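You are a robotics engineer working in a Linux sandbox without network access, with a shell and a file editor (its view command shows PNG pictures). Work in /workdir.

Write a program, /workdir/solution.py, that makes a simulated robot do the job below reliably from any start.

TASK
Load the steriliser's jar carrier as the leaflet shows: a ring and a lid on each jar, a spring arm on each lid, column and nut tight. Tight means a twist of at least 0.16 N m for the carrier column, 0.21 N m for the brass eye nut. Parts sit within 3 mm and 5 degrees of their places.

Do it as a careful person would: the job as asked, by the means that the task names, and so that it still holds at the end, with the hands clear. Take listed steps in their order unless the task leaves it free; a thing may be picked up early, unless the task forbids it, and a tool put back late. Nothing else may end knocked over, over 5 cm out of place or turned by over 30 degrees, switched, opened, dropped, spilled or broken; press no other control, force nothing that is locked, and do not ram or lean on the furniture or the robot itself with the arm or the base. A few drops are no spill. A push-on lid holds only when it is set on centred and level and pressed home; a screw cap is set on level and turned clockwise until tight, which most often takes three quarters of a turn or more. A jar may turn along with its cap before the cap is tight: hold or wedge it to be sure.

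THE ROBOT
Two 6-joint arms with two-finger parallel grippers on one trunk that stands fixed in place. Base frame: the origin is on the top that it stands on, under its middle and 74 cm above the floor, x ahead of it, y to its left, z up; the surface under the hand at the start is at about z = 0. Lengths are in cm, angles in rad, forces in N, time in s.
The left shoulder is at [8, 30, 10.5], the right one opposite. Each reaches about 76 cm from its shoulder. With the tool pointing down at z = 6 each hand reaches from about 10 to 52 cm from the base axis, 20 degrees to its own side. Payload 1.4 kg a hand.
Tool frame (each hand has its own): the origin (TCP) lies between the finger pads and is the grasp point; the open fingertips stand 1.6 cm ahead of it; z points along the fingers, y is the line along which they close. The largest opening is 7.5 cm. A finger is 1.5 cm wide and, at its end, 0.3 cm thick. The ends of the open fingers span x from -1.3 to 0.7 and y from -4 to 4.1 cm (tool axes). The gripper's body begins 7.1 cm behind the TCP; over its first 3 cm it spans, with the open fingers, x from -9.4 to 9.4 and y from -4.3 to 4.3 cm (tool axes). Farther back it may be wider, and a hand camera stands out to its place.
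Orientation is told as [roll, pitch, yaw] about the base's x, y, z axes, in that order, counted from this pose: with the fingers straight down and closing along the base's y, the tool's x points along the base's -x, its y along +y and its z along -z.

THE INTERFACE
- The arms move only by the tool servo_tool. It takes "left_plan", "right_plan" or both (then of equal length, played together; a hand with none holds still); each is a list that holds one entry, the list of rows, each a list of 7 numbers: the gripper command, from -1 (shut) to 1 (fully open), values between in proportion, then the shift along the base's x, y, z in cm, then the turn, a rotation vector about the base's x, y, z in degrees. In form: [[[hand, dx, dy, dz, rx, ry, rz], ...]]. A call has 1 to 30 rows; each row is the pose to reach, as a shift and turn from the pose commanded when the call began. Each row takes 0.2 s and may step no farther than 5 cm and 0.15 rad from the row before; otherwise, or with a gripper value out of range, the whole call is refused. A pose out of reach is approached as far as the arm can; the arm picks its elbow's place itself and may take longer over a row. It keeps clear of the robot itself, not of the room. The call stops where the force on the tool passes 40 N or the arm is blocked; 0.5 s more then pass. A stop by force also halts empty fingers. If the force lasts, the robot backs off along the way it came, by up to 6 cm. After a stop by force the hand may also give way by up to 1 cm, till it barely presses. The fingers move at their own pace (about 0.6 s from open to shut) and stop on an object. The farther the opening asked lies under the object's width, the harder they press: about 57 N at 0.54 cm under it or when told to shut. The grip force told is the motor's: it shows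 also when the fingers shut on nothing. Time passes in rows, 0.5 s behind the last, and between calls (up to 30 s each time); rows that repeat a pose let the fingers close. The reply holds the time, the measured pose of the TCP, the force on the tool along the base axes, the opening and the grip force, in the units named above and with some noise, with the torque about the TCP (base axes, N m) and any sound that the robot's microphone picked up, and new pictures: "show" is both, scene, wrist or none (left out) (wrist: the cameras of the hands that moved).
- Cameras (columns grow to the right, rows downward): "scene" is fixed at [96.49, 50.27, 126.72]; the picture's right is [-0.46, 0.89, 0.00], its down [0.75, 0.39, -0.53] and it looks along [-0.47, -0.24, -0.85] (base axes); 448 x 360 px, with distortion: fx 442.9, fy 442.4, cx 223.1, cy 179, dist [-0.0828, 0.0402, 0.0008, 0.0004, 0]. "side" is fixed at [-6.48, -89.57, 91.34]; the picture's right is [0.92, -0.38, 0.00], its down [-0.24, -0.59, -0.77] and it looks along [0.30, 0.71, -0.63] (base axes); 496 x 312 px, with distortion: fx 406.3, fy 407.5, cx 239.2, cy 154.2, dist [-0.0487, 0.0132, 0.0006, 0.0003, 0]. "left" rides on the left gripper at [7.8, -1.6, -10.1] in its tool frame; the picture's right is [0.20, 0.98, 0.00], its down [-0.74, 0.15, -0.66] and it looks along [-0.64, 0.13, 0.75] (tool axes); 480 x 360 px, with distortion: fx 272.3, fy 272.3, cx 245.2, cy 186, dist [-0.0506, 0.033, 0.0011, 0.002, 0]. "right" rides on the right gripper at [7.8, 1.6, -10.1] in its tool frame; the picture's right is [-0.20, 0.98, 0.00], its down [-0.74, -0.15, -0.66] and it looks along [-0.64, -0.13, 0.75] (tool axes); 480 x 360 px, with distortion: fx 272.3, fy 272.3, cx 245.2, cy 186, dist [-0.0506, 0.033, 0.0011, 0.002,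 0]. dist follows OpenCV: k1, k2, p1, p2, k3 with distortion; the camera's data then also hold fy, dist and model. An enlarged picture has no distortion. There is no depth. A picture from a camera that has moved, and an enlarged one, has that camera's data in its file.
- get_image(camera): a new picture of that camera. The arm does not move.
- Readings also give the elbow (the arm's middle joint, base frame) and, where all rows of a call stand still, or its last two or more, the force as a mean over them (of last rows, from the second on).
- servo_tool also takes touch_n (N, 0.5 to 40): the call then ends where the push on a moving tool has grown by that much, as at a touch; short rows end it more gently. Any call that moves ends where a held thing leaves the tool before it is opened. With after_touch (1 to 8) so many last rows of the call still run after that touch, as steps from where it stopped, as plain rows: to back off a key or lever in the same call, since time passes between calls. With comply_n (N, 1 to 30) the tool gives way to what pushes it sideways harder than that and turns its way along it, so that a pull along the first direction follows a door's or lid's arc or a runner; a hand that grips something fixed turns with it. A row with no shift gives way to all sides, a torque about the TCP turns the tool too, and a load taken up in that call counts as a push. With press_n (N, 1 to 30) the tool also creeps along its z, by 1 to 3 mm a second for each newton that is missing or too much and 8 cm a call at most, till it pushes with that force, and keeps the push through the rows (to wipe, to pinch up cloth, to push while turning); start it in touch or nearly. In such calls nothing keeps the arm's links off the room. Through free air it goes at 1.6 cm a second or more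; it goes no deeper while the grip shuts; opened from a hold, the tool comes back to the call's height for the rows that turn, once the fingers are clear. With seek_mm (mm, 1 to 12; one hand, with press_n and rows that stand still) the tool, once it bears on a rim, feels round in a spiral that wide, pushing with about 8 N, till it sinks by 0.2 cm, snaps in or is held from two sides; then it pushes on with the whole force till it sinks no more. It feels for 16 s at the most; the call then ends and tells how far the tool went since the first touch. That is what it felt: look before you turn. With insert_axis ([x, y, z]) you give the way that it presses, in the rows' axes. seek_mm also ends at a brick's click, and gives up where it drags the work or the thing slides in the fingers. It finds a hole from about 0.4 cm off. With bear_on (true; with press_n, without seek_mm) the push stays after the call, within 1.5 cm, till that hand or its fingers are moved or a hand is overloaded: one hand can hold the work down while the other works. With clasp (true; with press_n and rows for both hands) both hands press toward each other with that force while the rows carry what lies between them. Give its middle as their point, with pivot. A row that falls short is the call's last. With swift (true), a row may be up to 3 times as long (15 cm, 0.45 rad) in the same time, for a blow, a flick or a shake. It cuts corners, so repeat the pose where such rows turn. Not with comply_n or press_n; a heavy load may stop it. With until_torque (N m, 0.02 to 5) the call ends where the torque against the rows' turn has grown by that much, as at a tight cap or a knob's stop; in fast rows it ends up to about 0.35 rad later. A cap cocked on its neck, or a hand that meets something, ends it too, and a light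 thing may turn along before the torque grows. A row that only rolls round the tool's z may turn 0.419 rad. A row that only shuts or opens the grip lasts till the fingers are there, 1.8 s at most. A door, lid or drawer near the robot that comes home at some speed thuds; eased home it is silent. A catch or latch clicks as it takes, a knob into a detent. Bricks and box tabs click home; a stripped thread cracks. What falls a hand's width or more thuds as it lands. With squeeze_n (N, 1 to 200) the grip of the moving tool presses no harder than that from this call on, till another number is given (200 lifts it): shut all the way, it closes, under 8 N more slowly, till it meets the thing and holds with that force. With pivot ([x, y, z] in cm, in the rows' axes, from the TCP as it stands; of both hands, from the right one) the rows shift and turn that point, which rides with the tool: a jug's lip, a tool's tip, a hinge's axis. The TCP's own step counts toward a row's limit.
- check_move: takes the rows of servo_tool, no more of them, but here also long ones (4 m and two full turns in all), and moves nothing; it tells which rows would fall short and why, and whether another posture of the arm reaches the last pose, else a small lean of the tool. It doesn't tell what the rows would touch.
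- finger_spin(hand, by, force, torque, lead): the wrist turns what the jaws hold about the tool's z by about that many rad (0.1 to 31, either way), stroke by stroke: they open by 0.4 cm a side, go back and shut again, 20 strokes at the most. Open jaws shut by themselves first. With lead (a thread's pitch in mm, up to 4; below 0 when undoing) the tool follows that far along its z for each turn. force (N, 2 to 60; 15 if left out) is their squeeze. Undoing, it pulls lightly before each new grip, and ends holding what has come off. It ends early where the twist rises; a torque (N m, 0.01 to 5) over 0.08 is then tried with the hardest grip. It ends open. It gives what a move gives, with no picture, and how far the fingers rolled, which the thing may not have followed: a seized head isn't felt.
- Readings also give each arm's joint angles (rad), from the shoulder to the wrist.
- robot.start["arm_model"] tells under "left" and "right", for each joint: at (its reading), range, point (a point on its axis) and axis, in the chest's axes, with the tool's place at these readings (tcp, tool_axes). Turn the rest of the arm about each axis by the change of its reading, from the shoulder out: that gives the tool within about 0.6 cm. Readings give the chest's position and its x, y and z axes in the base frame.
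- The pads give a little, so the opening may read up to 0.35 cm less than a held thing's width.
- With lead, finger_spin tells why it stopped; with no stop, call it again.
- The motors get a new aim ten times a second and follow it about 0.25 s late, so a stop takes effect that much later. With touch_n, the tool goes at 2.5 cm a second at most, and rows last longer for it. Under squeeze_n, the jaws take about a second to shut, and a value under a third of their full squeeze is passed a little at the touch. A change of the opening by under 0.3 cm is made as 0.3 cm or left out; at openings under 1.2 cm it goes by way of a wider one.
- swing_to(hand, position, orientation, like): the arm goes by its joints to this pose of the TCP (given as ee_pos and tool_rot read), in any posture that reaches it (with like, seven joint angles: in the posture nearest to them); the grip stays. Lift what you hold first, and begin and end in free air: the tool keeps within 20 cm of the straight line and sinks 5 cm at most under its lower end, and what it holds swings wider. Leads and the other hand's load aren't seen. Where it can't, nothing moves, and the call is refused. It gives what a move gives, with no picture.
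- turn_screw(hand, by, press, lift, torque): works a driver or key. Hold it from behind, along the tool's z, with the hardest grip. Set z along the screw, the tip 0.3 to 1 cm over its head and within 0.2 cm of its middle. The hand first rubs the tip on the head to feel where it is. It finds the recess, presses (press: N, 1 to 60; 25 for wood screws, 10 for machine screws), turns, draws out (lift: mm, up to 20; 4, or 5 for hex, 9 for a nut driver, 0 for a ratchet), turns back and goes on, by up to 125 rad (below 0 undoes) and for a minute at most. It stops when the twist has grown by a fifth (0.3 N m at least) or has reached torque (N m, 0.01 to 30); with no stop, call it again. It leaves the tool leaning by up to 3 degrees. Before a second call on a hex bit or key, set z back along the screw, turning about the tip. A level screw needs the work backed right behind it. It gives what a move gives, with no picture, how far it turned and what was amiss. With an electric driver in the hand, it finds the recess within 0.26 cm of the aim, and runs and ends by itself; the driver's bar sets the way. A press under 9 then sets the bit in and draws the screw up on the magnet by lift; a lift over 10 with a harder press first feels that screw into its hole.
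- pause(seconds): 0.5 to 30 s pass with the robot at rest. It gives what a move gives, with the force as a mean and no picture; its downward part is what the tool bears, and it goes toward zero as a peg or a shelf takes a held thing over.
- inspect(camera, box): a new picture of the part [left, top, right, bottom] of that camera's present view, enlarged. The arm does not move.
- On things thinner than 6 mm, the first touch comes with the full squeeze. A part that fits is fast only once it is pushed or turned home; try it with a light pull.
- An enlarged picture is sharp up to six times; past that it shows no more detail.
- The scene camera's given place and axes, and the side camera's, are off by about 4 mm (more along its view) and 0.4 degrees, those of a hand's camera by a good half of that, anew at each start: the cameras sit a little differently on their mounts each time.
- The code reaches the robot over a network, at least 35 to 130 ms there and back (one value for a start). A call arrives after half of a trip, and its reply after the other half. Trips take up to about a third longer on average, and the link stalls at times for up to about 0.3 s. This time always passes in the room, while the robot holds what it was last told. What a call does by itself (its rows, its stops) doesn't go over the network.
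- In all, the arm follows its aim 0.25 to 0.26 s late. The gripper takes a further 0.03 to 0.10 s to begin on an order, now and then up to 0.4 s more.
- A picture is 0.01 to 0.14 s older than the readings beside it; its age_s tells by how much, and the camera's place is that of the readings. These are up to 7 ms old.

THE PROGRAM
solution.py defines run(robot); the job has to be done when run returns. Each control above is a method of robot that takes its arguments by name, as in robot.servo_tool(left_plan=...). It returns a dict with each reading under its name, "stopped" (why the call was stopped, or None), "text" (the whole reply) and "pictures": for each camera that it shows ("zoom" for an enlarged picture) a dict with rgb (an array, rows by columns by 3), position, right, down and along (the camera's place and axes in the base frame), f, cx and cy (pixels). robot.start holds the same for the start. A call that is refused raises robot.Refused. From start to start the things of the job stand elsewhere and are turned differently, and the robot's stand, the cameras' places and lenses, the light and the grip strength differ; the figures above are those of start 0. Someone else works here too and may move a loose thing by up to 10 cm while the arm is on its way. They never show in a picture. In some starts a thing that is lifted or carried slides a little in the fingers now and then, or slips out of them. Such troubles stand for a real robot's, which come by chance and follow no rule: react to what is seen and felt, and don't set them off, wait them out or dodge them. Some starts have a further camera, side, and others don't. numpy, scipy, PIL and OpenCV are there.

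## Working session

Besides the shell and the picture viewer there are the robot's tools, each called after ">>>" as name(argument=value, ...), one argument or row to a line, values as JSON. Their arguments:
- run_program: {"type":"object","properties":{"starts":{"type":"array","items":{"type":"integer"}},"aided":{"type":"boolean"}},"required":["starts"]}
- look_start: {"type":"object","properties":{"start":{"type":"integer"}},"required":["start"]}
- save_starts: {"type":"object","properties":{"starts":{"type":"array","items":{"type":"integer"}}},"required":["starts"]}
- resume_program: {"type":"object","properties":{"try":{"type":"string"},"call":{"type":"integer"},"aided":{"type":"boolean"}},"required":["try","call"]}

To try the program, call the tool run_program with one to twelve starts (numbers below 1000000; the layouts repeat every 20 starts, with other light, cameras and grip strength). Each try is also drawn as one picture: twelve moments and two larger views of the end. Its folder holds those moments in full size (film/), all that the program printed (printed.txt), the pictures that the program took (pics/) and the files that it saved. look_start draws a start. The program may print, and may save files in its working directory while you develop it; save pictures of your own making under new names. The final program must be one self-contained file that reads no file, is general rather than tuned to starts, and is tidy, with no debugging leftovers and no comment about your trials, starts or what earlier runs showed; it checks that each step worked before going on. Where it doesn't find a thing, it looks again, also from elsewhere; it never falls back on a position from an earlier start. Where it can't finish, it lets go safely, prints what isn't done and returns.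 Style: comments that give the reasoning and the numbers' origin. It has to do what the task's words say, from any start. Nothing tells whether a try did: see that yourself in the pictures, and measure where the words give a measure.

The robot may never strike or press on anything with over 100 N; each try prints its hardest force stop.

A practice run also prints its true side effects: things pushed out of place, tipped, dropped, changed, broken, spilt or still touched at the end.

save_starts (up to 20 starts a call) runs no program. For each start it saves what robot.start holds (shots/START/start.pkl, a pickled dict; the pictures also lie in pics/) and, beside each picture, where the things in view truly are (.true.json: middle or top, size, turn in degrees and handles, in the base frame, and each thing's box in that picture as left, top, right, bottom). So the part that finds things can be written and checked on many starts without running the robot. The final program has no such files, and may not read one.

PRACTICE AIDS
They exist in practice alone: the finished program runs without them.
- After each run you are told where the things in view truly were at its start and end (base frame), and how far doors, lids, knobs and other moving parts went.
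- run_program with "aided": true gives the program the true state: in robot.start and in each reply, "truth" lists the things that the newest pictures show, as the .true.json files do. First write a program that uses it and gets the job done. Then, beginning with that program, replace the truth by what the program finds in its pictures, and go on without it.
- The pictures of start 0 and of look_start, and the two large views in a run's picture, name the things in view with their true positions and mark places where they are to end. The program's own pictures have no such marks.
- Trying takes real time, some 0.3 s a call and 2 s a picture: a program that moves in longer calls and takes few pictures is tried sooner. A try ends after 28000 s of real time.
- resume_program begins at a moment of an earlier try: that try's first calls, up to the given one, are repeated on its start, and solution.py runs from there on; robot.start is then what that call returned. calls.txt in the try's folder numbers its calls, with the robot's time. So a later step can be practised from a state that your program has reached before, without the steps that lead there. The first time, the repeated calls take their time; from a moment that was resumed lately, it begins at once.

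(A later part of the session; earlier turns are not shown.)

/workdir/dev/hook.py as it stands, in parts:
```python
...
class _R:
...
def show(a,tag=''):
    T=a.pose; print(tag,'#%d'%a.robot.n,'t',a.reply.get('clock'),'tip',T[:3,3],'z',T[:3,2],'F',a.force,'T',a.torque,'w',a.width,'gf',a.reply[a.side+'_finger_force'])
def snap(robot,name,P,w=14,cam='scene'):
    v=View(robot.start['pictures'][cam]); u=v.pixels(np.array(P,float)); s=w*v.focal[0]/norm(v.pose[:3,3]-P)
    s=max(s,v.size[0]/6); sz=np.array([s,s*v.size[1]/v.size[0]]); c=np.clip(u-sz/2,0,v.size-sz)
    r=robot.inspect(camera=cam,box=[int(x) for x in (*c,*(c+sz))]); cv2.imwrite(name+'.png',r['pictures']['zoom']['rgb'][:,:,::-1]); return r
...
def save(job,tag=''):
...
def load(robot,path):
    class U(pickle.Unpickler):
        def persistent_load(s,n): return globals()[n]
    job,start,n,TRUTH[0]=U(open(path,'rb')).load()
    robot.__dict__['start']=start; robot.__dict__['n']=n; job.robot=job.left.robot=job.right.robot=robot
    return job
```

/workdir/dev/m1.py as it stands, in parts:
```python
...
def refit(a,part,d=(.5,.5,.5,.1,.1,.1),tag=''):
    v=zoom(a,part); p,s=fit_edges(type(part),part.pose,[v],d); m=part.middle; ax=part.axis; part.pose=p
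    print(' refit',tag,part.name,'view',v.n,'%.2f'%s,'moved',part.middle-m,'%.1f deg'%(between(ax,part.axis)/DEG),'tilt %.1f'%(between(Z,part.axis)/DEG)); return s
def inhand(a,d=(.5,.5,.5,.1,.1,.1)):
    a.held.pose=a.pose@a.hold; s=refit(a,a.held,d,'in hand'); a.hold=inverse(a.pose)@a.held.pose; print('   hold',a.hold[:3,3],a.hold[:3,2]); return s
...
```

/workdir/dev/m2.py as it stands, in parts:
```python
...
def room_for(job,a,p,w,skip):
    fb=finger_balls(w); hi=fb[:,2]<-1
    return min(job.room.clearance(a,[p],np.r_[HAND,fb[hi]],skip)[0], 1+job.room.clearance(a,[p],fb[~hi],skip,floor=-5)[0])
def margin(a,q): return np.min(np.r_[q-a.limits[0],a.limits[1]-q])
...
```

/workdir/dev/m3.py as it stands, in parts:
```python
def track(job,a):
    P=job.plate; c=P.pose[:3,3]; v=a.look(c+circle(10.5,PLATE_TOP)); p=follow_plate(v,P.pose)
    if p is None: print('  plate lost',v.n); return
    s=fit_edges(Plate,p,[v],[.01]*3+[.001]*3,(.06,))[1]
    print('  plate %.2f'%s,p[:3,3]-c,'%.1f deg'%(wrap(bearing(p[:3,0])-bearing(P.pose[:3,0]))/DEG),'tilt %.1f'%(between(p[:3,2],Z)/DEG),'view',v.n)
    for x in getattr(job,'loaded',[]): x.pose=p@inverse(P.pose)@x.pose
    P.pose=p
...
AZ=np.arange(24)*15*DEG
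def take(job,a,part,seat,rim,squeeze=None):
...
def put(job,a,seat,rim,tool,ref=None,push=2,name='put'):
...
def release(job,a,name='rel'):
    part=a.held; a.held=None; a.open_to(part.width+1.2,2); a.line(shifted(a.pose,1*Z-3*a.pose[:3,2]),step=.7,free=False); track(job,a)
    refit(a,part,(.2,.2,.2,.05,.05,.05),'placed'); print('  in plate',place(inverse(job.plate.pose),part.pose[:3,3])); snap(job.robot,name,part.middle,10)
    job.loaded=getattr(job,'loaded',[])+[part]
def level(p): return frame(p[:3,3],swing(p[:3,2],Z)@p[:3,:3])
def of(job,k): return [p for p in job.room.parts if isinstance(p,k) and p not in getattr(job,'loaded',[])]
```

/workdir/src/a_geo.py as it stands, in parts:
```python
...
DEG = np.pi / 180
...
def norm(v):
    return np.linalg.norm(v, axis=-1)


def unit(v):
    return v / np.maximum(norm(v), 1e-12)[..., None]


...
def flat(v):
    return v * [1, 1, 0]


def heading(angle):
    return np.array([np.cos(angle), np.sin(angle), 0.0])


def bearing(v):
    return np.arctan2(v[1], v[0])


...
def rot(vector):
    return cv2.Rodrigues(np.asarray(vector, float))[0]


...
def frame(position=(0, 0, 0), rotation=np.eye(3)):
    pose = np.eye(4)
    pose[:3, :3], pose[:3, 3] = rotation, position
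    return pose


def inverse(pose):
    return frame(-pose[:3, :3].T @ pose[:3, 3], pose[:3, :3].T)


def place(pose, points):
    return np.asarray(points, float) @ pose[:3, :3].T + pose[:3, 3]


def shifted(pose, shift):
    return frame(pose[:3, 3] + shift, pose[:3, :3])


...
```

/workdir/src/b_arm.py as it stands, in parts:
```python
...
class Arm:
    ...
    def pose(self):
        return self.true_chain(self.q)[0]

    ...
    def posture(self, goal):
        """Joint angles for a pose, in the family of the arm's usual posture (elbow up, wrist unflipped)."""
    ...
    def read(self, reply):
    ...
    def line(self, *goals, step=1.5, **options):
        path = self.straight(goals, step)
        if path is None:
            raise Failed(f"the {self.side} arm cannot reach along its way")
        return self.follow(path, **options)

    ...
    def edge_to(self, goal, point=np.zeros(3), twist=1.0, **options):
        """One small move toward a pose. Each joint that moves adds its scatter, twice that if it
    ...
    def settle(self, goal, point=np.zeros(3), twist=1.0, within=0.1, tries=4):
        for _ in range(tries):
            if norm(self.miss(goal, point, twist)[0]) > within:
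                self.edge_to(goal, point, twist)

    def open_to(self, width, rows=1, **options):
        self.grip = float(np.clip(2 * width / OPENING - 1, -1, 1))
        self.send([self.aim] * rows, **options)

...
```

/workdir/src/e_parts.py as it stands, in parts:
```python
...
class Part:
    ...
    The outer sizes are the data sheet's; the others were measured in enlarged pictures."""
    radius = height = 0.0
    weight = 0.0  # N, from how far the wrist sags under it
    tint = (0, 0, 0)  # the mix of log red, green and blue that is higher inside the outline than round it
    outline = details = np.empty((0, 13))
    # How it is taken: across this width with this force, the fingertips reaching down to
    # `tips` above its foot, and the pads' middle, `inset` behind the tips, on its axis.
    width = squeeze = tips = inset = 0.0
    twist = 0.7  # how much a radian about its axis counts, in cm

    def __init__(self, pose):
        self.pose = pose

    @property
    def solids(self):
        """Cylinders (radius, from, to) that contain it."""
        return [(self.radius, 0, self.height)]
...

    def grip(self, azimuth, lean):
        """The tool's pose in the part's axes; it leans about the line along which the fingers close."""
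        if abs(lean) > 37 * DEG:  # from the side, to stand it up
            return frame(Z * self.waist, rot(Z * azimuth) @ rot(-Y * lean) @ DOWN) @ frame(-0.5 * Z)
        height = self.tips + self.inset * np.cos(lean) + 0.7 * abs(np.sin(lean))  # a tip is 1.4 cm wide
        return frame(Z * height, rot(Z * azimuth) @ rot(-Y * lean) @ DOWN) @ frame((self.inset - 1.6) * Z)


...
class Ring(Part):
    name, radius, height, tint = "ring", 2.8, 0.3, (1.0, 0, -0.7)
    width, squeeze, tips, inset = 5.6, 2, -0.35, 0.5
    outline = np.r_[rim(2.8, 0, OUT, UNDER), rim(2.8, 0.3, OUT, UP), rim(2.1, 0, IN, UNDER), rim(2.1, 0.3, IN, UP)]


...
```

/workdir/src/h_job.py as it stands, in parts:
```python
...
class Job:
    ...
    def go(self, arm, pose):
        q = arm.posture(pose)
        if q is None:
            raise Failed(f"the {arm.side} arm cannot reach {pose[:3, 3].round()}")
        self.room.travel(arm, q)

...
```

```bash
cd /workdir; cat dev/mk.sh dev/hook.py dev/m1.py dev/m2.py dev/m3.py dev/jlog.py; echo ------; cat dev/e18.py; echo -----; cat dev/e19.py; echo ----; cat dev/e17.py; echo; echo ----; cat dev/e12.py; echo ---; cat dev/e8.py
```

```text
#!/bin/bash
# usage: mk.sh [extra files]  : src/*.py + hook + extras
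cd /workdir; cat src/*.py dev/hook.py "$@" > solution.py; python3 -c "import ast;ast.parse(open('solution.py').read())"


# ======================= dev only
import pickle, time, os, re
np.set_printoptions(precision=2, suppress=True, linewidth=220)
VIEWS=[0]; TRUTH=[None]; TAG=['']
_look=Arm.look
class _R:
    def __init__(s,robot): s.__dict__['r']=robot; s.__dict__['n']=0
    def __getattr__(s,k):
        f=getattr(s.r,k)
        if k in('start','Refused'): return f
        def g(**kw):
            r=f(**kw); s.__dict__['n']+=1
            if r.get('truth') is not None: TRUTH[0]=r['truth']
            if r.get('stopped'): print('   [call %d %s stopped: %s]'%(s.n,k,r['stopped']))
            if k=='servo_tool' and re.search('short|reach|itself|clear',r['text']): print('   [call %d text: %s]'%(s.n,' '.join(l for l in r['text'].split('\n') if not re.match('(left_|right_|clock|chest|truth)',l))[:400]))
            return r
        return g
def _look2(self,*a,**k):
    v=_look(self,*a,**k); VIEWS[0]+=1
    d={k:x for k,x in v.__dict__.items() if k in('focal','centre','pose','size','q','on_tool','tool')}
    d.update(png=cv2.imencode('.png',v.rgb)[1],free=cv2.imencode('.png',v.free)[1],side=self.side,width=self.width,truth=TRUTH[0],tag=TAG[0],call=getattr(self.robot,'n',0),errors=self.errors,mount=self.mount,told=self.told)
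    pickle.dump(d,open('views_%03d.pkl'%VIEWS[0],'wb')); v.n=VIEWS[0]
    return v
Arm.look=_look2
def things(name,r=None): return [t for t in (r or TRUTH[0]) if name in t['name']]
def show(a,tag=''):
    T=a.pose; print(tag,'#%d'%a.robot.n,'t',a.reply.get('clock'),'tip',T[:3,3],'z',T[:3,2],'F',a.force,'T',a.torque,'w',a.width,'gf',a.reply[a.side+'_finger_force'])
def snap(robot,name,P,w=14,cam='scene'):
    v=View(robot.start['pictures'][cam]); u=v.pixels(np.array(P,float)); s=w*v.focal[0]/norm(v.pose[:3,3]-P)
    s=max(s,v.size[0]/6); sz=np.array([s,s*v.size[1]/v.size[0]]); c=np.clip(u-sz/2,0,v.size-sz)
    r=robot.inspect(camera=cam,box=[int(x) for x in (*c,*(c+sz))]); cv2.imwrite(name+'.png',r['pictures']['zoom']['rgb'][:,:,::-1]); return r
def jgo(a,q,**k):
    n=int(np.abs(q-a.q).max()/0.1)+1
    return a.follow([a.q+(q-a.q)*(i+1)/n for i in range(n)],**k)

KINDS={'base':Plate,'cherry':Jar,'jar ring':Ring,'jar lid':Lid,'spring':Spring,'column':Column,'nut':Nut}
def true_frame(job,T):
    """base frame -> calibrated frame, through the plate"""
    b=things('base',T)[0]; P=frame([*b['centre'][:2],0],rot(Z*b['yaw']*DEG))
    return same_way(job.plate.pose,P)@inverse(P)

def save(job,tag=''):
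    arms=(job.left,job.right); r=job.robot; keep=[(a.robot,a.reply) for a in arms]
    job.robot=None
    for a in arms: a.robot=None; a.reply={k:v for k,v in a.reply.items() if k!='pictures'}
    import io
    class P(pickle.Pickler):
        def persistent_id(s,o): return o.__name__ if isinstance(o,type) and globals().get(o.__name__) is o and o.__module__==Job.__module__ else None
    f=open('state_%04d.pkl'%r.n,'wb'); P(f).dump((job,r.start,r.n,TRUTH[0])); f.close(); print('saved',r.n,tag)
    job.robot=r
    for a,(x,y) in zip(arms,keep): a.robot,a.reply=x,y
def load(robot,path):
    class U(pickle.Unpickler):
        def persistent_load(s,n): return globals()[n]
    job,start,n,TRUTH[0]=U(open(path,'rb')).load()
    robot.__dict__['start']=start; robot.__dict__['n']=n; job.robot=job.left.robot=job.right.robot=robot
    return job
def zoom(a,part,m=1.2):
    c=part.middle; P=place(part.pose,part.hull); return a.look(c+(P-c)*(1+m/max(part.radius,2)))
def view_pose(job,a,c,roll=0,h=8,zmin=10.5):
    for lean in (0,10,20,30,40):
        p=a.leaning(c,lean*DEG,roll*DEG); p=shifted(p,-p[:3,2]*max(h,(zmin-c[2])/np.cos(lean*DEG))); q=a.posture(p)
        if q is not None and job.room.clearance(a,[p],HAND)[0]>1: return q
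def init_truth(job,T,zs=True):
    W=true_frame(job,T); job.W=W
    for t in T:
        k=[k for n,k in KINDS.items() if n in t['name']][0]; c=place(W,np.array(t['centre']))
        if k is Plate: continue
        R=rot(Y*np.pi/2) if k in(Column,Nut) else W[:3,:3]@rot(Z*t['yaw']*DEG) if k is Spring else np.eye(3)
        job.room.parts.append(k(frame(c-R[:,2]*k.height/2,R)))
    job.room.parts.append(job.plate); job.room.floor=0.8
def lying_fit(part,views):
    k=type(part); c=part.middle
    Rs=[rot(Z*a)@rot(Y*np.pi/2)@rot(Z*b) for a in np.arange(16)*np.pi/8 for b in ((0,np.pi/6) if k is Column else (0,.8,1.57,2.4))]
    part.pose,s=max((fit_edges(k,frame(c-R[:,2]*k.height/2,R),views,[1,1,1,.3,.3,.3],(.8,.6,.4,.25,.15,.1,.06)) for R in Rs),key=lambda x:x[1]); return s
def refit(a,part,d=(.5,.5,.5,.1,.1,.1),tag=''):
    v=zoom(a,part); p,s=fit_edges(type(part),part.pose,[v],d); m=part.middle; ax=part.axis; part.pose=p
    print(' refit',tag,part.name,'view',v.n,'%.2f'%s,'moved',part.middle-m,'%.1f deg'%(between(ax,part.axis)/DEG),'tilt %.1f'%(between(Z,part.axis)/DEG)); return s
def inhand(a,d=(.5,.5,.5,.1,.1,.1)):
    a.held.pose=a.pose@a.hold; s=refit(a,a.held,d,'in hand'); a.hold=inverse(a.pose)@a.held.pose; print('   hold',a.hold[:3,3],a.hold[:3,2]); return s
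def precise(a,goal,tag='',point=np.zeros(3),**k):
    n=a.robot.n; a.line(goal,step=.7); r=a.settle(goal,point,**k)
    print('   settle',tag,a.robot.n-n,'calls',(place(a.pose,point)-place(goal,point))*10,'%.2f deg'%(norm(rotvec(goal@inverse(a.pose)))/DEG))
def words(r): return ' '.join(l for l in r['text'].split('\n') if not re.match('(left_|right_|clock|chest|truth)',l))[:600]
def grasp(pose,height,azimuth,lean,deeper=0.0):
    return pose@frame(Z*height,rot(Z*azimuth)@rot(-Y*lean)@DOWN)@frame(Z*deeper)
def upright_frame(part):
    """part's frame with x pointing down (lying) """
    u=part.axis; y=unit(cross(u,-Z)); return frame(part.pose[:3,3],np.c_[cross(y,u),y,u])
def room_for(job,a,p,w,skip):
    fb=finger_balls(w); hi=fb[:,2]<-1
    return min(job.room.clearance(a,[p],np.r_[HAND,fb[hi]],skip)[0], 1+job.room.clearance(a,[p],fb[~hi],skip,floor=-5)[0])
def margin(a,q): return np.min(np.r_[q-a.limits[0],a.limits[1]-q])
def plan_stand(job,a,part,height,leans,spots,w):
    F=upright_frame(part); out=[]
    for lean in leans:
        az=0 if lean>0 else np.pi
        p=grasp(F,height,az,lean*DEG,-.5); g=room_for(job,a,p,w,[part]); q=a.posture(p); q2=a.posture(shifted(p,-6*p[:3,2])); q3=a.posture(shifted(p,5*Z))
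        ok=all(x is not None for x in (q,q2,q3))
        print('lean',lean,'gap %.1f'%g,ok and q)
        if not ok or g<.5: continue
        for s in spots:
            for b in np.arange(24)*15*DEG:
                t=grasp(frame(s),height,b,lean*DEG,-.5); h=room_for(job,a,t,w,[part])
                if h<.5: continue
                qs=[a.posture(x) for x in (t,shifted(t,3*Z),shifted(t,-4*t[:3,2]+2*Z))]
                if any(x is None for x in qs): continue
                out.append((min(g,h,2)+3*min(.4,*(margin(a,x) for x in qs+[q,q2,q3])),lean,az,s,b,p,t,qs[0]))
    out.sort(key=lambda x:-x[0]); return out
def fit_plate(job,a):
    c=job.plate.pose[:3,3]; v=a.look(c+circle(11,PLATE_TOP)); p=find_plate(v,c,15)
    if p is None: print('  plate not found'); return
    p=same_way(p,job.plate.pose); print('  plate moved',p[:3,3]-c,'%.1f deg'%(wrap(bearing(p[:3,0])-bearing(job.plate.pose[:3,0]))/DEG),'tilt %.1f'%(between(p[:3,2],Z)/DEG),'view',v.n); job.plate.pose=p
def track(job,a):
    P=job.plate; c=P.pose[:3,3]; v=a.look(c+circle(10.5,PLATE_TOP)); p=follow_plate(v,P.pose)
    if p is None: print('  plate lost',v.n); return
    s=fit_edges(Plate,p,[v],[.01]*3+[.001]*3,(.06,))[1]
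    print('  plate %.2f'%s,p[:3,3]-c,'%.1f deg'%(wrap(bearing(p[:3,0])-bearing(P.pose[:3,0]))/DEG),'tilt %.1f'%(between(p[:3,2],Z)/DEG),'view',v.n)
    for x in getattr(job,'loaded',[]): x.pose=p@inverse(P.pose)@x.pose
    P.pose=p
def best_pose(job,a,part,base,lean,ways,azimuths,width):
    fb=finger_balls(width); hi=fb[:,2]<-1
    poses=[base@part.grip(z,lean) for z in azimuths]
    gaps=np.minimum(job.room.clearance(a,poses,np.r_[HAND,fb[hi]],[part]),.8+job.room.clearance(a,poses,fb[~hi],[part],floor=-5))
    roll=np.array([abs(wrap(bearing(-p[:3,0])-bearing(p[:3,3]-a.foot))) for p in poses])
    sc=np.minimum(gaps,2)-.3*roll
    for i in np.argsort(-sc):
        if gaps[i]<.3: continue
        p=poses[i]
        if all(a.posture(x) is not None for x in [p]+[shifted(p,up*Z-back*p[:3,2]) for up,back in ways]): return sc[i],azimuths[i],p
AZ=np.arange(24)*15*DEG
def take(job,a,part,seat,rim,squeeze=None):
    W=min(7.5,part.width+2.2); opts=[]
    for lean in np.array([0,10,20,30])*DEG:
        x=best_pose(job,a,part,part.pose,lean,[(0,6),(2,0),(2,3)],AZ,W)
        y=x and best_pose(job,a,part,seat,lean,[(rim+1.5,0),(1,3)],AZ if not isinstance(part,Spring) else AZ,part.width+1.5)
        if y: opts.append((min(x[0],y[0])-2*lean,lean,x[1],y[1]))
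    s,lean,az,az2=max(opts); print('take',part.name,'score %.2f'%s,np.array([lean,az,az2])/DEG)
    g=part.grip(az,lean); p=part.pose@g; a.open_to(W); job.go(a,shifted(p,-6*p[:3,2])); refit(a,part,tag='pre')
    if between(part.axis,Z)<3*DEG: part.pose=turned(part.pose,swing(part.axis,Z),part.middle)
    p=part.pose@g; a.line(shifted(p,-2*p[:3,2]),step=1); a.settle(shifted(p,-2*p[:3,2]),within=.2); refit(a,part,(.2,.2,.1,.03,.03,.03),tag='near')
    p=part.pose@g; a.line(shifted(p,-.5*p[:3,2]),step=.5); a.edge_to(p); a.settle(p); print('  at',(a.tip-p[:3,3])*10)
    a.open_to(0,6 if (squeeze or part.squeeze)<8 else 2,squeeze_n=squeeze or part.squeeze); show(a,'closed')
    a.held=part; a.hold=inverse(g); a.line(shifted(a.pose,2*Z),step=.7); inhand(a,(.3,.3,.3,.1,.1,.1)); print('  planned',inverse(g)[:3,3]); show(a,'lifted')
    return seat@part.grip(az2,lean)
def put(job,a,seat,rim,tool,ref=None,push=2,name='put'):
    part=a.held
    def goal(h):
        g=tool@a.hold; R=swing(g[:3,2],Z)@g[:3,:3]
        if isinstance(part,Spring): R=same_way(seat(),g)[:3,:3]
        return frame(seat()[:3,3]+h*Z,R)@inverse(a.hold)
    def foot(): return place(a.pose,a.hold[:3,3])-seat()[:3,3]
    job.go(a,goal(rim+1.8)); a.line(goal(rim+1.2),step=.4)
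    for k in range(5):
        track(job,a); inhand(a,(.15,.15,.15,.05,.05,.05))
        if ref: refit(a,ref,(.1,.1,.03,.004,.004,.01),'ref')
        tr=[foot()*10]
        for h in (.7,.4,.2,.05): a.edge_to(goal(rim+h),a.hold[:3,3],part.twist); tr.append(foot()*10)
        a.edge_to(goal(rim-.5),a.hold[:3,3],part.twist,free=False,push=(0,1)); tr.append(foot()*10); print('  creep',*tr,a.force)
        if foot()[2]<rim-.2: break
        a.line(shifted(a.pose,1.3*Z),step=.4,free=False); a.edge_to(goal(rim+1),a.hold[:3,3],part.twist)
    a.line(shifted(a.pose,-(foot()[2]+.05)*Z),step=.25,free=False,push=(0,push)); print('  down',foot()*10,a.force); inhand(a,(.15,.15,.15,.05,.05,.05)); snap(job.robot,name,part.middle,10)
    part.pose=a.pose@a.hold
def release(job,a,name='rel'):
    part=a.held; a.held=None; a.open_to(part.width+1.2,2); a.line(shifted(a.pose,1*Z-3*a.pose[:3,2]),step=.7,free=False); track(job,a)
    refit(a,part,(.2,.2,.2,.05,.05,.05),'placed'); print('  in plate',place(inverse(job.plate.pose),part.pose[:3,3])); snap(job.robot,name,part.middle,10)
    job.loaded=getattr(job,'loaded',[])+[part]
def level(p): return frame(p[:3,3],swing(p[:3,2],Z)@p[:3,:3])
def of(job,k): return [p for p in job.room.parts if isinstance(p,k) and p not in getattr(job,'loaded',[])]
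JL=[]
_follow=Arm.follow
def _follow2(s,path,free=True,**o):
    b,sl,a0=s.q.copy(),s.slack.copy(),s.aim.copy(); r=_follow(s,path,free,**o)
    JL.append(dict(before=b,path=np.array(path),after=s.q.copy(),slack=sl,aim0=a0,aim1=s.aim.copy(),F=s.force,T=s.torque,n=s.robot.n,free=free)); pickle.dump(JL,open('jl.pkl','wb')); return r
Arm.follow=_follow2
------
def jar_seat(job,jar,h):
    def f():
        P=job.plate.pose; c=place(inverse(P),place(jar.pose,5*Z)); return level(P@frame([c[0],c[1],.8+h]))
    return f
def run(robot):
    robot=_R(robot); job=load(robot,'/workdir/runs/024_start5/state_0346.pkl'); L=job.left
    for i,sq in enumerate((2,4)):
        ring=min(of(job,Ring),key=lambda p:norm(p.middle-L.foot)); jar=job.jars[i]; seat=jar_seat(job,jar,6.1)
        t=take(job,L,ring,seat(),.9,sq); snap(robot,'held%d'%i,ring.middle,10); put(job,L,seat,.9,t,ref=jar,push=0,name='put%d'%i); release(job,L,'rel%d'%i)
        print([t['centre'] for t in TRUTH[0] if 'ring' in t['name'] or 'cherry' in t['name']])
    save(job)
-----
def run(robot):
    robot=_R(robot); job=load(robot,'/workdir/runs/024_start5/state_0346.pkl'); a=L=job.left
    ring=min(of(job,Ring),key=lambda p:norm(p.middle-L.foot)); az=0
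    g=ring.grip(az,0); p=ring.pose@g; a.open_to(7.2); job.go(a,shifted(p,6*Z)); refit(a,ring); ring.pose=level(ring.pose)
    p=ring.pose@g; a.line(shifted(p,2*Z),step=1); a.line(shifted(p,.5*Z),step=.5); a.edge_to(p); a.settle(p); refit(a,ring); save(job)
    box=ring.middle+circle(4.5,0)
    for w in (5.8,5.45,5.1,4.6):
        a.open_to(w,3,squeeze_n=200); v=a.look(box); show(a,'w%.1f view %d'%(w,v.n))
        a.line(shifted(p,.8*Z),step=.2); v=a.look(box); show(a,'  up view %d'%v.n); a.line(p,step=.2); a.open_to(6.6,2)
    # wall
    a.line(shifted(p,2*Z)); refit(a,ring); a.open_to(2.0,2); q=shifted(ring.pose@g,2.4*p[:3,1]); a.line(shifted(q,2*Z)); a.settle(shifted(q,2*Z)); a.line(shifted(q,.5*Z),step=.5); a.edge_to(q); a.settle(q); a.look(box)
    a.open_to(0,3,squeeze_n=12); v=a.look(box); show(a,'wall view %d'%v.n); a.line(shifted(q,2*Z),step=.4); v=a.look(box+2*Z); show(a,'  up view %d'%v.n); snap(robot,'wall',q[:3,3],12); save(job)
----
def run(robot):
    robot=_R(robot); job=load(robot,'/workdir/runs/019_start5/state_0210.pkl'); L=job.left; L.way=np.zeros(6); job.right.way=np.zeros(6)
    col=of(job,Column)[0]; L.line(shifted(L.pose,7*Z)); fit_plate(job,L); col.pose=shifted(job.plate.pose,.8*Z); job.loaded=[col]; job.jars=[]
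    for i in range(4):
        jar=of(job,Jar)[0]; seat=lambda: level(job.plate.pose@frame(Plate.cups[i]))
        t=take(job,L,jar,seat(),1.2); put(job,L,seat,1.2,t,name='put%d'%i); release(job,L,'rel%d'%i); job.jars.append(jar)
    save(job)

----
def tr(robot):
    robot.get_image(camera='scene'); return [(t['centre'],t['yaw']) for t in TRUTH[0] if 'carr' in t['name']]
def run(robot):
    robot=_R(robot); st=robot.start; job=load(robot,'/workdir/runs/016_start5/state_0115.pkl'); L=job.left; room=job.room
    L.read(st); col=L.held; L.held=None; L.forget_aim(); L.grip=1.0
    L.open_to(5,1,squeeze_n=15)
    def tool(roll,z): return L.leaning(flat(job.plate.pose[:3,3])+Z*z,0,roll*DEG)
    fit_plate(job,L); r0=wrap(bearing(-L.pose[:3,0])-bearing(L.tip-L.foot))/DEG; print('roll',r0,L.q)
    L.follow([L.q+[0,0,0,0,0,.05]])
    for k in range(7):
        L.line(*[tool(r,6.4) for r in np.linspace(r0,85,12)[1:]],step=2.6); fit_plate(job,L); precise(L,tool(85,6.4),within=.08); L.open_to(0,3)
        rs=np.linspace(85,-85,4)
        for a,b in zip(rs,rs[1:]):
            L.line(*[tool(r,6.4-.1) for r in np.linspace(a,b,9)[1:]],step=2.6,free=False)
            print(k,'%4.0f'%b,'off',(L.tip-tool(b,6.4)[:3,3])*10,'lag %.1f'%(rotvec(tool(b,6.4)@inverse(L.pose))[2]/DEG),'F',L.force,'T',L.torque,tr(robot))
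        r0=-85; L.open_to(5,2)
    save(job)
---
def run(robot):
    robot=_R(robot); job=load(robot,'/workdir/runs/012_start5/state_0047.pkl'); L=job.left; room=job.room
    col=[p for p in room.parts if isinstance(p,Column)][0]
    room.travel(L,view_pose(job,L,col.middle)); v=L.look(col.middle+circle(7,0)); print('col',lying_fit(col,[v]),col.pose[:3,3],col.axis)
    P=job.plate.pose; spots=place(P,[[x,y,PLATE_TOP] for x,y in [(4.55,4.55),(-4.55,4.55),(4.55,-4.55),(-4.55,-4.55),(7,0),(-7,0),(0,7),(0,-7)]])
    o=plan_stand(job,L,col,5.2,(-65,-55,-50,-45,50,55,60,65,70),spots,5.5)
    for x in o[:5]: print('%.2f'%x[0],x[1],x[3],x[4]/DEG,x[7])
    _,lean,az,spot,b,p,t,q=o[0]
    L.open_to(5.5); job.go(L,shifted(p,-6*p[:3,2])); refit(L,col,tag='pre')
    p=grasp(upright_frame(col),5.2,az,lean*DEG,-.5); L.line(shifted(p,-2*p[:3,2])); L.line(p,step=.7); L.settle(p); show(L,'at')
    refit(L,col,tag='at'); L.open_to(0,2,squeeze_n=30); show(L,'closed')
    L.held=col; L.hold=inverse(L.pose)@col.pose; print('hold',L.hold[:3,3],L.hold[:3,2])
    L.line(shifted(L.pose,5*Z)); show(L,'lifted'); inhand(L); save(job)
    def target():
        T=L.pose@L.hold
        g=t@L.hold; R=swing(g[:3,2],Z)@g[:3,:3]; return frame(spot,R)@inverse(L.hold)
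    job.go(L,shifted(target(),3*Z)); show(L,'hover'); inhand(L); snap(robot,'hover',spot+4*Z)
    g=target(); precise(L,shifted(g,.6*Z)); show(L,'near')
    L.line(shifted(g,-.15*Z),step=.3,free=False); show(L,'down'); inhand(L)
    col.pose=L.pose@L.hold; print('col foot',col.pose[:3,3],col.axis); L.held=None
    L.open_to(5.5,2); show(L,'open'); L.line(shifted(L.pose,-4*L.pose[:3,2]+2*Z)); refit(L,col,tag='stood'); snap(robot,'stood',spot+4*Z); save(job)
```

```bash
cd /workdir; python3 - <<'E'
import re
s=open('src/e_parts.py').read()
s=s.replace("""    width, squeeze, tips, inset = 5.6, 2, -0.35, 0.5
""","""    width, squeeze, tips, inset = 0.7, 12, -0.15, 0.5
    offsets = (2.42, -2.42)  # it is taken by its wall, so that it stays round and level
""")
s=s.replace("""    twist = 0.7  # how much""","""    offsets = (0.0,)  # how far the TCP may lie beside its axis, along the line of closing
    twist = 0.7  # how much""")
s=s.replace("def grip(self, azimuth, lean):","def grip(self, azimuth, lean, offset=0.0):")
s=s.replace("@ frame((self.inset - 1.6) * Z)","@ frame([0, offset, self.inset - 1.6])")
open('src/e_parts.py','w').write(s)
E
cat > dev/m4.py <<'E'
def jar_seat(job,jar,h):
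    P=job.plate.pose; c=place(inverse(P),place(jar.pose,5*Z)); return level(P@frame([c[0],c[1],.8+h]))
def tips_of(a): return np.array([[x,y*(a.width/2+d),1.6] for x in (-.7,.7) for y in (-1,1) for d in (0,.35)])
def hook_pose(job,a,jar,b,gap,up,tilt=15*DEG):
    """tool pose: pinch in direction b from the neck's middle"""
    inv=inverse(a.hold); u=unit(flat(inv[:3,3]*0+place(inv,1.1*Z))); R=rot(Z*b)@rot(-Y*tilt)@rot(-Z*bearing(u))
    top=jar_seat(job,jar,7.0)[:3,3]; ring=frame((0,0,0),R); far=place(ring,-2.1*u+.15*Z); low=place(ring@inv,tips_of(a))[:,2].min()
    c=top-heading(b)*(2.0+gap)-flat(far); c[2]=top[2]+up-low
    return frame(c,R)@inv,place(a.hold,-2.1*u)
def hook(job,a,jar,name,pull=-.05,tilt=15*DEG):
    ring=a.held; best=[]
    for b in AZ:
        p=hook_pose(job,a,jar,b,.3,.2,tilt)[0]; g=room_for(job,a,p,2,[ring,jar]); qs=[a.posture(x) for x in (p,shifted(p,3*Z))]
        if all(q is not None for q in qs): best.append((min(g,2)+2*min(.4,*(margin(a,q) for q in qs)),b))
    s,b=max(best); print('hook',s,b/DEG)
    H=lambda gap,up: hook_pose(job,a,jar,b,gap,up,tilt)
    job.go(a,H(.3,2.5)[0]); a.line(H(.3,1.6)[0],step=.4); track(job,a); inhand(a,(.15,.15,.15,.05,.05,.05)); refit(a,jar,(.1,.1,.03,.004,.004,.01),'ref')
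    tr=[]
    for gap,up in ((.3,1.1),(.3,.7),(.2,.4),(.1,.25),(pull,.2)):
        g,pt=H(gap,up); a.edge_to(g,pt,1.5,free=gap>.15); tr.append(rot(-Z*b)@(place(a.pose,pt)-place(g,pt))*10)
    print('  miss',*tr); inhand(a,(.15,.15,.15,.05,.05,.05)); snap(job.robot,name+'a',ring.middle,10)
    a.held=None; a.open_to(1.5,3); snap(job.robot,name+'b',ring.middle,10); a.line(shifted(a.pose,3*Z),step=.6)
    ring.pose=jar_seat(job,jar,6.1); refit(a,ring,(.2,.2,.3,.1,.1,.1),'placed'); job.loaded.append(ring); snap(job.robot,name+'c',ring.middle,10)
    print('  TRUTH',[(t['centre']) for t in TRUTH[0] if ('ring' in t['name'] or 'cherry' in t['name']) and norm(flat(np.array(t['centre'])-ring.middle))<3])
def take_ring(job,a,ring,az0):
    opts=[]
    for lean in np.array([0,10,20,30])*DEG:
        for az in (az0,az0+np.pi):
            for off in Ring.offsets:
                p=ring.pose@ring.grip(az,lean,off); qs=[a.posture(x) for x in (p,shifted(p,-5*p[:3,2]),shifted(p,2*Z))]
                if all(q is not None for q in qs): opts.append((min(2,room_for(job,a,p,2,[ring]))-2*lean,az,lean,off))
    s,*k=max(opts); print('take ring',s,k); g=ring.grip(*k); p=ring.pose@g
    a.open_to(2.0); job.go(a,shifted(p,-5*p[:3,2])); refit(a,ring,tag='pre'); ring.pose=level(ring.pose); p=ring.pose@g
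    a.line(shifted(p,-2*p[:3,2]),step=1); a.settle(shifted(p,-2*p[:3,2]),within=.2); refit(a,ring,(.2,.2,.1,.03,.03,.03),tag='near'); ring.pose=level(ring.pose); p=ring.pose@g
    a.line(shifted(p,-.5*p[:3,2]),step=.5); a.edge_to(p); a.settle(p); print('  at',(a.tip-p[:3,3])*10,ring.pose[:3,3])
    a.open_to(0,3,squeeze_n=12); show(a,'closed'); a.held=ring; a.hold=inverse(g); a.line(shifted(a.pose,2*Z),step=.5); inhand(a,(.3,.3,.3,.1,.1,.1)); print('  planned',inverse(g)[:3,3])
E
cat > dev/e20.py <<'E'
def run(robot):
    robot=_R(robot); job=load(robot,'/workdir/runs/026_start5/state_0392.pkl'); a=L=job.left
    ring=min(of(job,Ring),key=lambda p:norm(p.middle-L.foot)); ring.pose=shifted(ring.pose,2*Z); a.held=ring; a.hold=inverse(a.pose)@ring.pose; inhand(a)
    hook(job,a,job.jars[0],'h0')
    for i in (1,2,3):
        ring=min(of(job,Ring),key=lambda p:norm(p.middle-L.foot)); take_ring(job,a,ring,0); hook(job,a,job.jars[i],'h%d'%i)
    save(job)
E
dev/mk.sh dev/m1.py dev/m2.py dev/m3.py dev/m4.py dev/e20.py; ls runs/026_start5 | head -50; cat dev/mont.py
```

```text
calls.txt
film
film.png
jl.pkl
pics
printed.txt
solution.py
state_0355.pkl
state_0392.pkl
views_001.pkl
views_002.pkl
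views_003.pkl
views_004.pkl
views_005.pkl
views_006.pkl
views_007.pkl
views_008.pkl
views_009.pkl
views_010.pkl
views_011.pkl
views_012.pkl
views_013.pkl
views_014.pkl
wall.png
import cv2, numpy as np, sys
def mont(ims, cols, scale=1.0, labels=None):
    ims=[cv2.resize(i,None,fx=scale,fy=scale,interpolation=cv2.INTER_CUBIC if scale>1 else cv2.INTER_AREA) if scale!=1 else i.copy() for i in ims]
    h=max(i.shape[0] for i in ims); w=max(i.shape[1] for i in ims)
    rows=(len(ims)+cols-1)//cols
    out=np.zeros((rows*h,cols*w,3),np.uint8)
    for k,i in enumerate(ims):
        if labels: cv2.putText(i,str(labels[k]),(4,16),cv2.FONT_HERSHEY_SIMPLEX,0.5,(0,255,255),1,cv2.LINE_AA)
        out[(k//cols)*h:(k//cols)*h+i.shape[0],(k%cols)*w:(k%cols)*w+i.shape[1]]=i
    return out
if __name__=='__main__':
    out,cols,scale=sys.argv[1],int(sys.argv[2]),float(sys.argv[3])
    fs=sys.argv[4:]
    cv2.imwrite(out,mont([cv2.imread(f) for f in fs],cols,scale,[f.split('/')[-1][:-4] for f in fs]))
```

>>> resume_program(
  try="026_start5",
  call=392,
  aided=true,
)

```text
start 5: the program ran to its end; ended at 872 s after 105 calls; force stops 0; side effects: none; picture: runs/027_start5/film.png
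truly, at the start (base frame, cm): round carrier base middle [27.5, 29.6, 1.0], turned -89.0 degrees; small cherry jar middle [1.1, 64.2, 3.5], turned -106.0 degrees; rubber jar ring middle [21.7, 12.7, 1.8], turned -91.0 degrees; glass jar lid middle [28.7, 1.3, 1.5], turned -180.0 degrees; small cherry jar middle [12.6, 62.6, 3.5], turned 12.0 degrees; rubber jar ring middle [21.5, 3.2, 1.8], turned -91.0 degrees; glass jar lid middle [34.2, -10.4, 1.5], turned 144.0 degrees; small cherry jar middle [30.8, 70.5, 4.3], turned -90.0 degrees; rubber jar ring middle [21.4, -6.3, 1.8], turned -91.0 degrees; glass jar lid middle [39.7, 12.4, 1.5], turned -91.0 degrees; small cherry jar middle [39.8, 70.5, 4.3], turned -90.0 degrees; rubber jar ring middle [30.7, 12.5, 1.8], turned -91.0 degrees; glass jar lid middle [45.3, -3.9, 1.2], turned 73.0 degrees; four-armed lid spring middle [33.6, 46.5, 1.5], turned 75.0 degrees; carrier column middle [12.8, 49.5, 1.4], turned 91.0 degrees; brass eye nut middle [38.2, -3.6, 2.2], turned 24.0 degrees
truly, at the end (base frame, cm): round carrier base middle [27.6, 30.3, 1.0], turned 169.0 degrees; small cherry jar middle [32.9, 33.8, 4.3], turned 168.0 degrees; rubber jar ring middle [33.0, 33.8, 7.0], turned -149.0 degrees; glass jar lid middle [28.7, 1.5, 1.5], turned 180.0 degrees; small cherry jar middle [24.2, 35.5, 4.3], turned 18.0 degrees; rubber jar ring middle [22.4, 26.7, 7.0], turned -3.0 degrees; glass jar lid middle [34.1, -10.2, 1.5], turned 143.0 degrees; small cherry jar middle [22.3, 26.7, 4.3], turned -99.0 degrees; rubber jar ring middle [31.3, 25.0, 7.0], turned -18.0 degrees; glass jar lid middle [39.8, 12.5, 1.5], turned -92.0 degrees; small cherry jar middle [31.3, 25.0, 4.3], turned 171.0 degrees; rubber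 jar ring middle [24.2, 35.6, 7.0], turned -164.0 degrees; glass jar lid middle [45.3, -3.9, 1.2], turned 72.0 degrees; four-armed lid spring middle [33.7, 46.5, 1.5], turned 76.0 degrees; carrier column middle [27.6, 30.3, 6.1], turned -41.0 degrees; brass eye nut middle [38.4, -3.4, 2.2], turned 24.0 degrees
0.01 -0.01] 0.4 deg tilt 15.0
   hold [-0.   -2.34  1.45] [ 0.02  0.05 -1.  ]
 refit placed ring view 14 0.74 moved [ 0.12  0.1  -0.11] 0.3 deg tilt 0.3
  TRUTH [[24.2, 35.5, 4.3], [24.2, 35.6, 7.0]]
take ring 2.0 [3.141592653589793, np.float64(0.0), 2.42]
 refit pre ring view 15 0.85 moved [ 0.09  0.06 -0.05] 0.7 deg tilt 0.7
 refit near ring view 16 0.86 moved [ 0.04  0.   -0.01] 0.4 deg tilt 0.4
  at [0.35 0.28 0.47] [22.64  2.83  1.6 ]
closed #448 t 804.2 tip [22.68  0.46  3.1 ] z [-0.01  0.02 -1.  ] F [-1.2  1.4 -0.1] T [-0.01  0.    0.01] w 0.7 gf 9.8
 refit in hand ring view 17 0.84 moved [ 0.05 -0.04 -0.05] 1.4 deg tilt 2.6
   hold [ 0.05 -2.38  1.5 ] [ 0.    0.03 -1.  ]
  planned [-0.   -2.42  1.45]
hook 2.6531416496817184 0.0
  plate 0.42 [ 0.04 -0.1  -0.05] 0.1 deg tilt 0.2 view 18
 refit in hand ring view 19 0.75 moved [ 0.05 -0.05  0.03] 0.4 deg tilt 14.2
   hold [ 0.   -2.33  1.49] [-0.    0.03 -1.  ]
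 refit ref jar view 20 0.40 moved [-0.04 -0.07  0.  ] 0.0 deg tilt 0.2
  miss [-0.44  0.4   2.27] [-1.05  0.58 -2.93] [ 0.43 -0.33  0.22] [-0.43  0.19  1.48] [-0.75  0.23  0.77]
 refit in hand ring view 21 0.69 moved [-0.   -0.03  0.  ] 0.4 deg tilt 13.9
   hold [-0.03 -2.33  1.48] [ 0.    0.03 -1.  ]
 refit placed ring view 22 0.69 moved [ 0.14  0.07 -0.09] 0.9 deg tilt 0.9
  TRUTH [[22.4, 26.7, 7.0], [22.3, 26.7, 4.3]]
take ring 2.0 [3.141592653589793, np.float64(0.0), 2.42]
 refit pre ring view 23 0.85 moved [0.06 0.11 0.04] 0.6 deg tilt 0.6
 refit near ring view 24 0.86 moved [-0.   -0.02  0.01] 0.5 deg tilt 0.5
  at [ 0.51 -0.24  0.42] [22.33 -6.63  1.69]
closed #477 t 846.2 tip [22.36 -9.08  3.2 ] z [ 0.    0.01 -1.  ] F [0.1 2.5 0.2] T [ 0.    0.01 -0.02] w 0.65 gf 43.9
 refit in hand ring view 25 0.84 moved [ 0.05 -0.03  0.01] 1.8 deg tilt 3.0
   hold [ 0.05 -2.4   1.44] [ 0.01  0.03 -1.  ]
  planned [-0.   -2.42  1.45]
hook 2.8 345.0
  plate 0.45 [0.06 0.05 0.02] -0.2 deg tilt 0.1 view 26
 refit in hand ring view 27 0.79 moved [ 0.1  -0.03  0.02] 0.0 deg tilt 15.2
   hold [ 0.04 -2.3   1.45] [ 0.01  0.03 -1.  ]
 refit ref jar view 28 0.41 moved [-0.05  0.04 -0.  ] 0.0 deg tilt 1.7
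  miss [-1.7  -0.49 -1.71] [ 1.31 -0.32  3.26] [-0.41  0.14 -0.57] [0.26 0.01 1.04] [-1.14  0.24  0.  ]
 refit in hand ring view 29 0.77 moved [-0.04 -0.05 -0.01] 0.1 deg tilt 13.8
   hold [-0.01 -2.32  1.46] [ 0.01  0.03 -1.  ]
 refit placed ring view 30 0.75 moved [ 0.05 -0.06 -0.13] 0.6 deg tilt 0.6
  TRUTH [[31.3, 25.0, 7.0], [31.3, 25.0, 4.3]]
saved 497
```

```bash
cd /workdir
cat > dev/e21.py <<'E'
def run(robot):
    robot=_R(robot); job=load(robot,'/workdir/runs/027_start5/state_0497.pkl'); a=L=job.left; job.lids=[]
    for i in range(4):
        lid=min(of(job,Lid),key=lambda p:norm(p.middle-L.foot)); jar=job.jars[i]; seat=lambda: jar_seat(job,jar,6.4)
        t=take(job,L,lid,seat(),.6); put(job,L,seat,.6,t,ref=jar,push=1,name='put%d'%i); release(job,L,'rel%d'%i); job.lids.append(lid)
        print('  TRUTH',[(t['centre']) for t in TRUTH[0] if norm(flat(np.array(t['centre'])-lid.middle))<3])
    save(job)
E
dev/mk.sh dev/m1.py dev/m2.py dev/m3.py dev/m4.py dev/e21.py; python3 dev/mont.py v/m.png 3 0.9 runs/027_start5/h0[abc].png runs/027_start5/h3[abc].png
```

```text
(no output)
```

>>> resume_program(
  try="027_start5",
  call=497,
  aided=true,
)

```text
start 5: the program ran to its end; ended at 1069 s after 134 calls; force stops 0; side effects: none; picture: runs/028_start5/film.png
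truly, at the start (base frame, cm): round carrier base middle [27.5, 29.6, 1.0], turned -89.0 degrees; small cherry jar middle [1.1, 64.2, 3.5], turned -106.0 degrees; rubber jar ring middle [21.7, 12.7, 1.8], turned -91.0 degrees; glass jar lid middle [28.7, 1.3, 1.5], turned -180.0 degrees; small cherry jar middle [12.6, 62.6, 3.5], turned 12.0 degrees; rubber jar ring middle [21.5, 3.2, 1.8], turned -91.0 degrees; glass jar lid middle [34.2, -10.4, 1.5], turned 144.0 degrees; small cherry jar middle [30.8, 70.5, 4.3], turned -90.0 degrees; rubber jar ring middle [21.4, -6.3, 1.8], turned -91.0 degrees; glass jar lid middle [39.7, 12.4, 1.5], turned -91.0 degrees; small cherry jar middle [39.8, 70.5, 4.3], turned -90.0 degrees; rubber jar ring middle [30.7, 12.5, 1.8], turned -91.0 degrees; glass jar lid middle [45.3, -3.9, 1.2], turned 73.0 degrees; four-armed lid spring middle [33.6, 46.5, 1.5], turned 75.0 degrees; carrier column middle [12.8, 49.5, 1.4], turned 91.0 degrees; brass eye nut middle [38.2, -3.6, 2.2], turned 24.0 degrees
truly, at the end (base frame, cm): round carrier base middle [27.6, 30.3, 1.0], turned 169.0 degrees; small cherry jar middle [32.9, 33.8, 4.3], turned 168.0 degrees; rubber jar ring middle [33.0, 33.8, 7.0], turned -149.0 degrees; glass jar lid middle [33.0, 33.8, 7.8], turned -136.0 degrees; small cherry jar middle [24.2, 35.5, 4.3], turned 18.0 degrees; rubber jar ring middle [22.3, 26.7, 7.0], turned -3.0 degrees; glass jar lid middle [22.2, 26.7, 7.8], turned -137.0 degrees; small cherry jar middle [22.3, 26.7, 4.3], turned -99.0 degrees; rubber jar ring middle [31.2, 25.0, 7.0], turned -18.0 degrees; glass jar lid middle [24.2, 35.6, 7.8], turned -18.0 degrees; small cherry jar middle [31.1, 25.0, 4.3], turned 172.0 degrees; rubber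 jar ring middle [24.2, 35.6, 7.0], turned -164.0 degrees; glass jar lid middle [31.0, 25.1, 7.8], turned 87.0 degrees; four-armed lid spring middle [33.7, 46.5, 1.5], turned 76.0 degrees; carrier column middle [27.6, 30.3, 6.1], turned -41.0 degrees; brass eye nut middle [38.4, -3.4, 2.2], turned 24.0 degrees
  0.1 -0.1] T [ 0.    0.03 -0.01] w 5.33 gf 11.6
 refit in hand lid view 21 0.42 moved [ 0.03  0.13 -0.03] 0.8 deg tilt 1.2
   hold [0.39 0.09 1.96] [-0.33 -0.01 -0.94]
  planned [ 0.29 -0.    1.96]
lifted #577 t 990.7 tip [ 34.9  -10.56   4.54] z [ 0.17 -0.31 -0.94] F [-0.1 -0.2 -0.7] T [0.04 0.01 0.02] w 5.33 gf 11.7
  plate 0.44 [-0.06 -0.06  0.06] 0.0 deg tilt 0.1 view 22
 refit in hand lid view 23 0.34 moved [ 0.06 -0.06  0.01] 0.2 deg tilt 1.3
   hold [0.34 0.01 1.96] [-0.33 -0.01 -0.94]
 refit ref jar view 24 0.32 moved [-0.    0.02 -0.  ] 0.0 deg tilt 0.3
  creep [-0.47  1.33 13.15] [ 0.18 -0.17 13.2 ] [-0.35 -0.21 14.03] [ 2.22 -0.    6.52] [ 1.68 -0.34 10.4 ] [-0.8   0.19  0.13] [-0.2  0.6  0. ]
  down [-0.66  0.62 -1.27] [-1.2  0.2 -0.6]
 refit in hand lid view 25 0.39 moved [0.02 0.   0.02] 1.2 deg tilt 0.9
   hold [0.31 0.01 1.96] [-0.31 -0.01 -0.95]
  plate 0.49 [-0.02  0.09  0.  ] 0.2 deg tilt 0.1 view 26
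 refit placed lid view 27 0.44 moved [ 0.01  0.01 -0.08] 0.5 deg tilt 0.9
  in plate [-4.6  -4.53  7.  ]
  TRUTH [[22.3, 26.7, 7.0], [22.2, 26.7, 7.8], [22.3, 26.7, 4.3]]
take lid score 0.90 [ 20. 330.   0.]
 refit pre lid view 28 0.28 moved [0.1  0.06 0.18] 5.3 deg tilt 5.3
 refit near lid view 29 0.24 moved [ 0.2  -0.13  0.06] 0.5 deg tilt 5.0
  at [-0.06  0.45 -1.06]
closed #610 t 1042.3 tip [46.23 -4.46  2.63] z [ 0.22 -0.19 -0.96] F [-1.4  2.1  0.8] T [0.02 0.03 0.02] w 5.25 gf 15.3
 refit in hand lid view 30 0.35 moved [ 0.07  0.05 -0.12] 5.2 deg tilt 9.9
   hold [0.35 0.08 2.06] [-0.42  0.02 -0.91]
  planned [ 0.29 -0.    1.96]
lifted #612 t 1044.2 tip [46.39 -4.57  3.84] z [ 0.21 -0.19 -0.96] F [ 2.4 -2.4  0.7] T [ 0.01  0.04 -0.01] w 5.25 gf 15.3
  plate 0.39 [ 0.02 -0.03 -0.02] -0.0 deg tilt 0.1 view 31
 refit in hand lid view 32 0.34 moved [ 0.09 -0.05  0.18] 0.7 deg tilt 0.6
   hold [0.17 0.04 1.94] [-0.41  0.03 -0.91]
 refit ref jar view 33 0.38 moved [ 0.02 -0.01 -0.  ] 0.0 deg tilt 1.6
  creep [-0.72 -1.65 18.38] [-1.1   0.08 12.23] [-1.16 -0.51  8.75] [ 1.6  -0.65  9.36] [ 0.14 -0.54  7.75] [-1.94  0.3  -0.97] [ 1.2 -0.6 -0.2]
  down [-2.15 -0.03 -0.97] [ 1.6 -0.7  0.4]
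 refit in hand lid view 34 0.37 moved [-0.01 -0.02  0.01] 0.1 deg tilt 0.7
   hold [0.17 0.02 1.93] [-0.41  0.03 -0.91]
  plate 0.42 [ 0.03 -0.05  0.04] -0.2 deg tilt 0.0 view 35
 refit placed lid view 36 0.32 moved [-0.04  0.02 -0.06] 1.3 deg tilt 0.8
  in plate [ 4.36 -4.42  7.02]
  TRUTH [[31.2, 25.0, 7.0], [31.1, 25.0, 4.3], [31.0, 25.1, 7.8]]
saved 631
```

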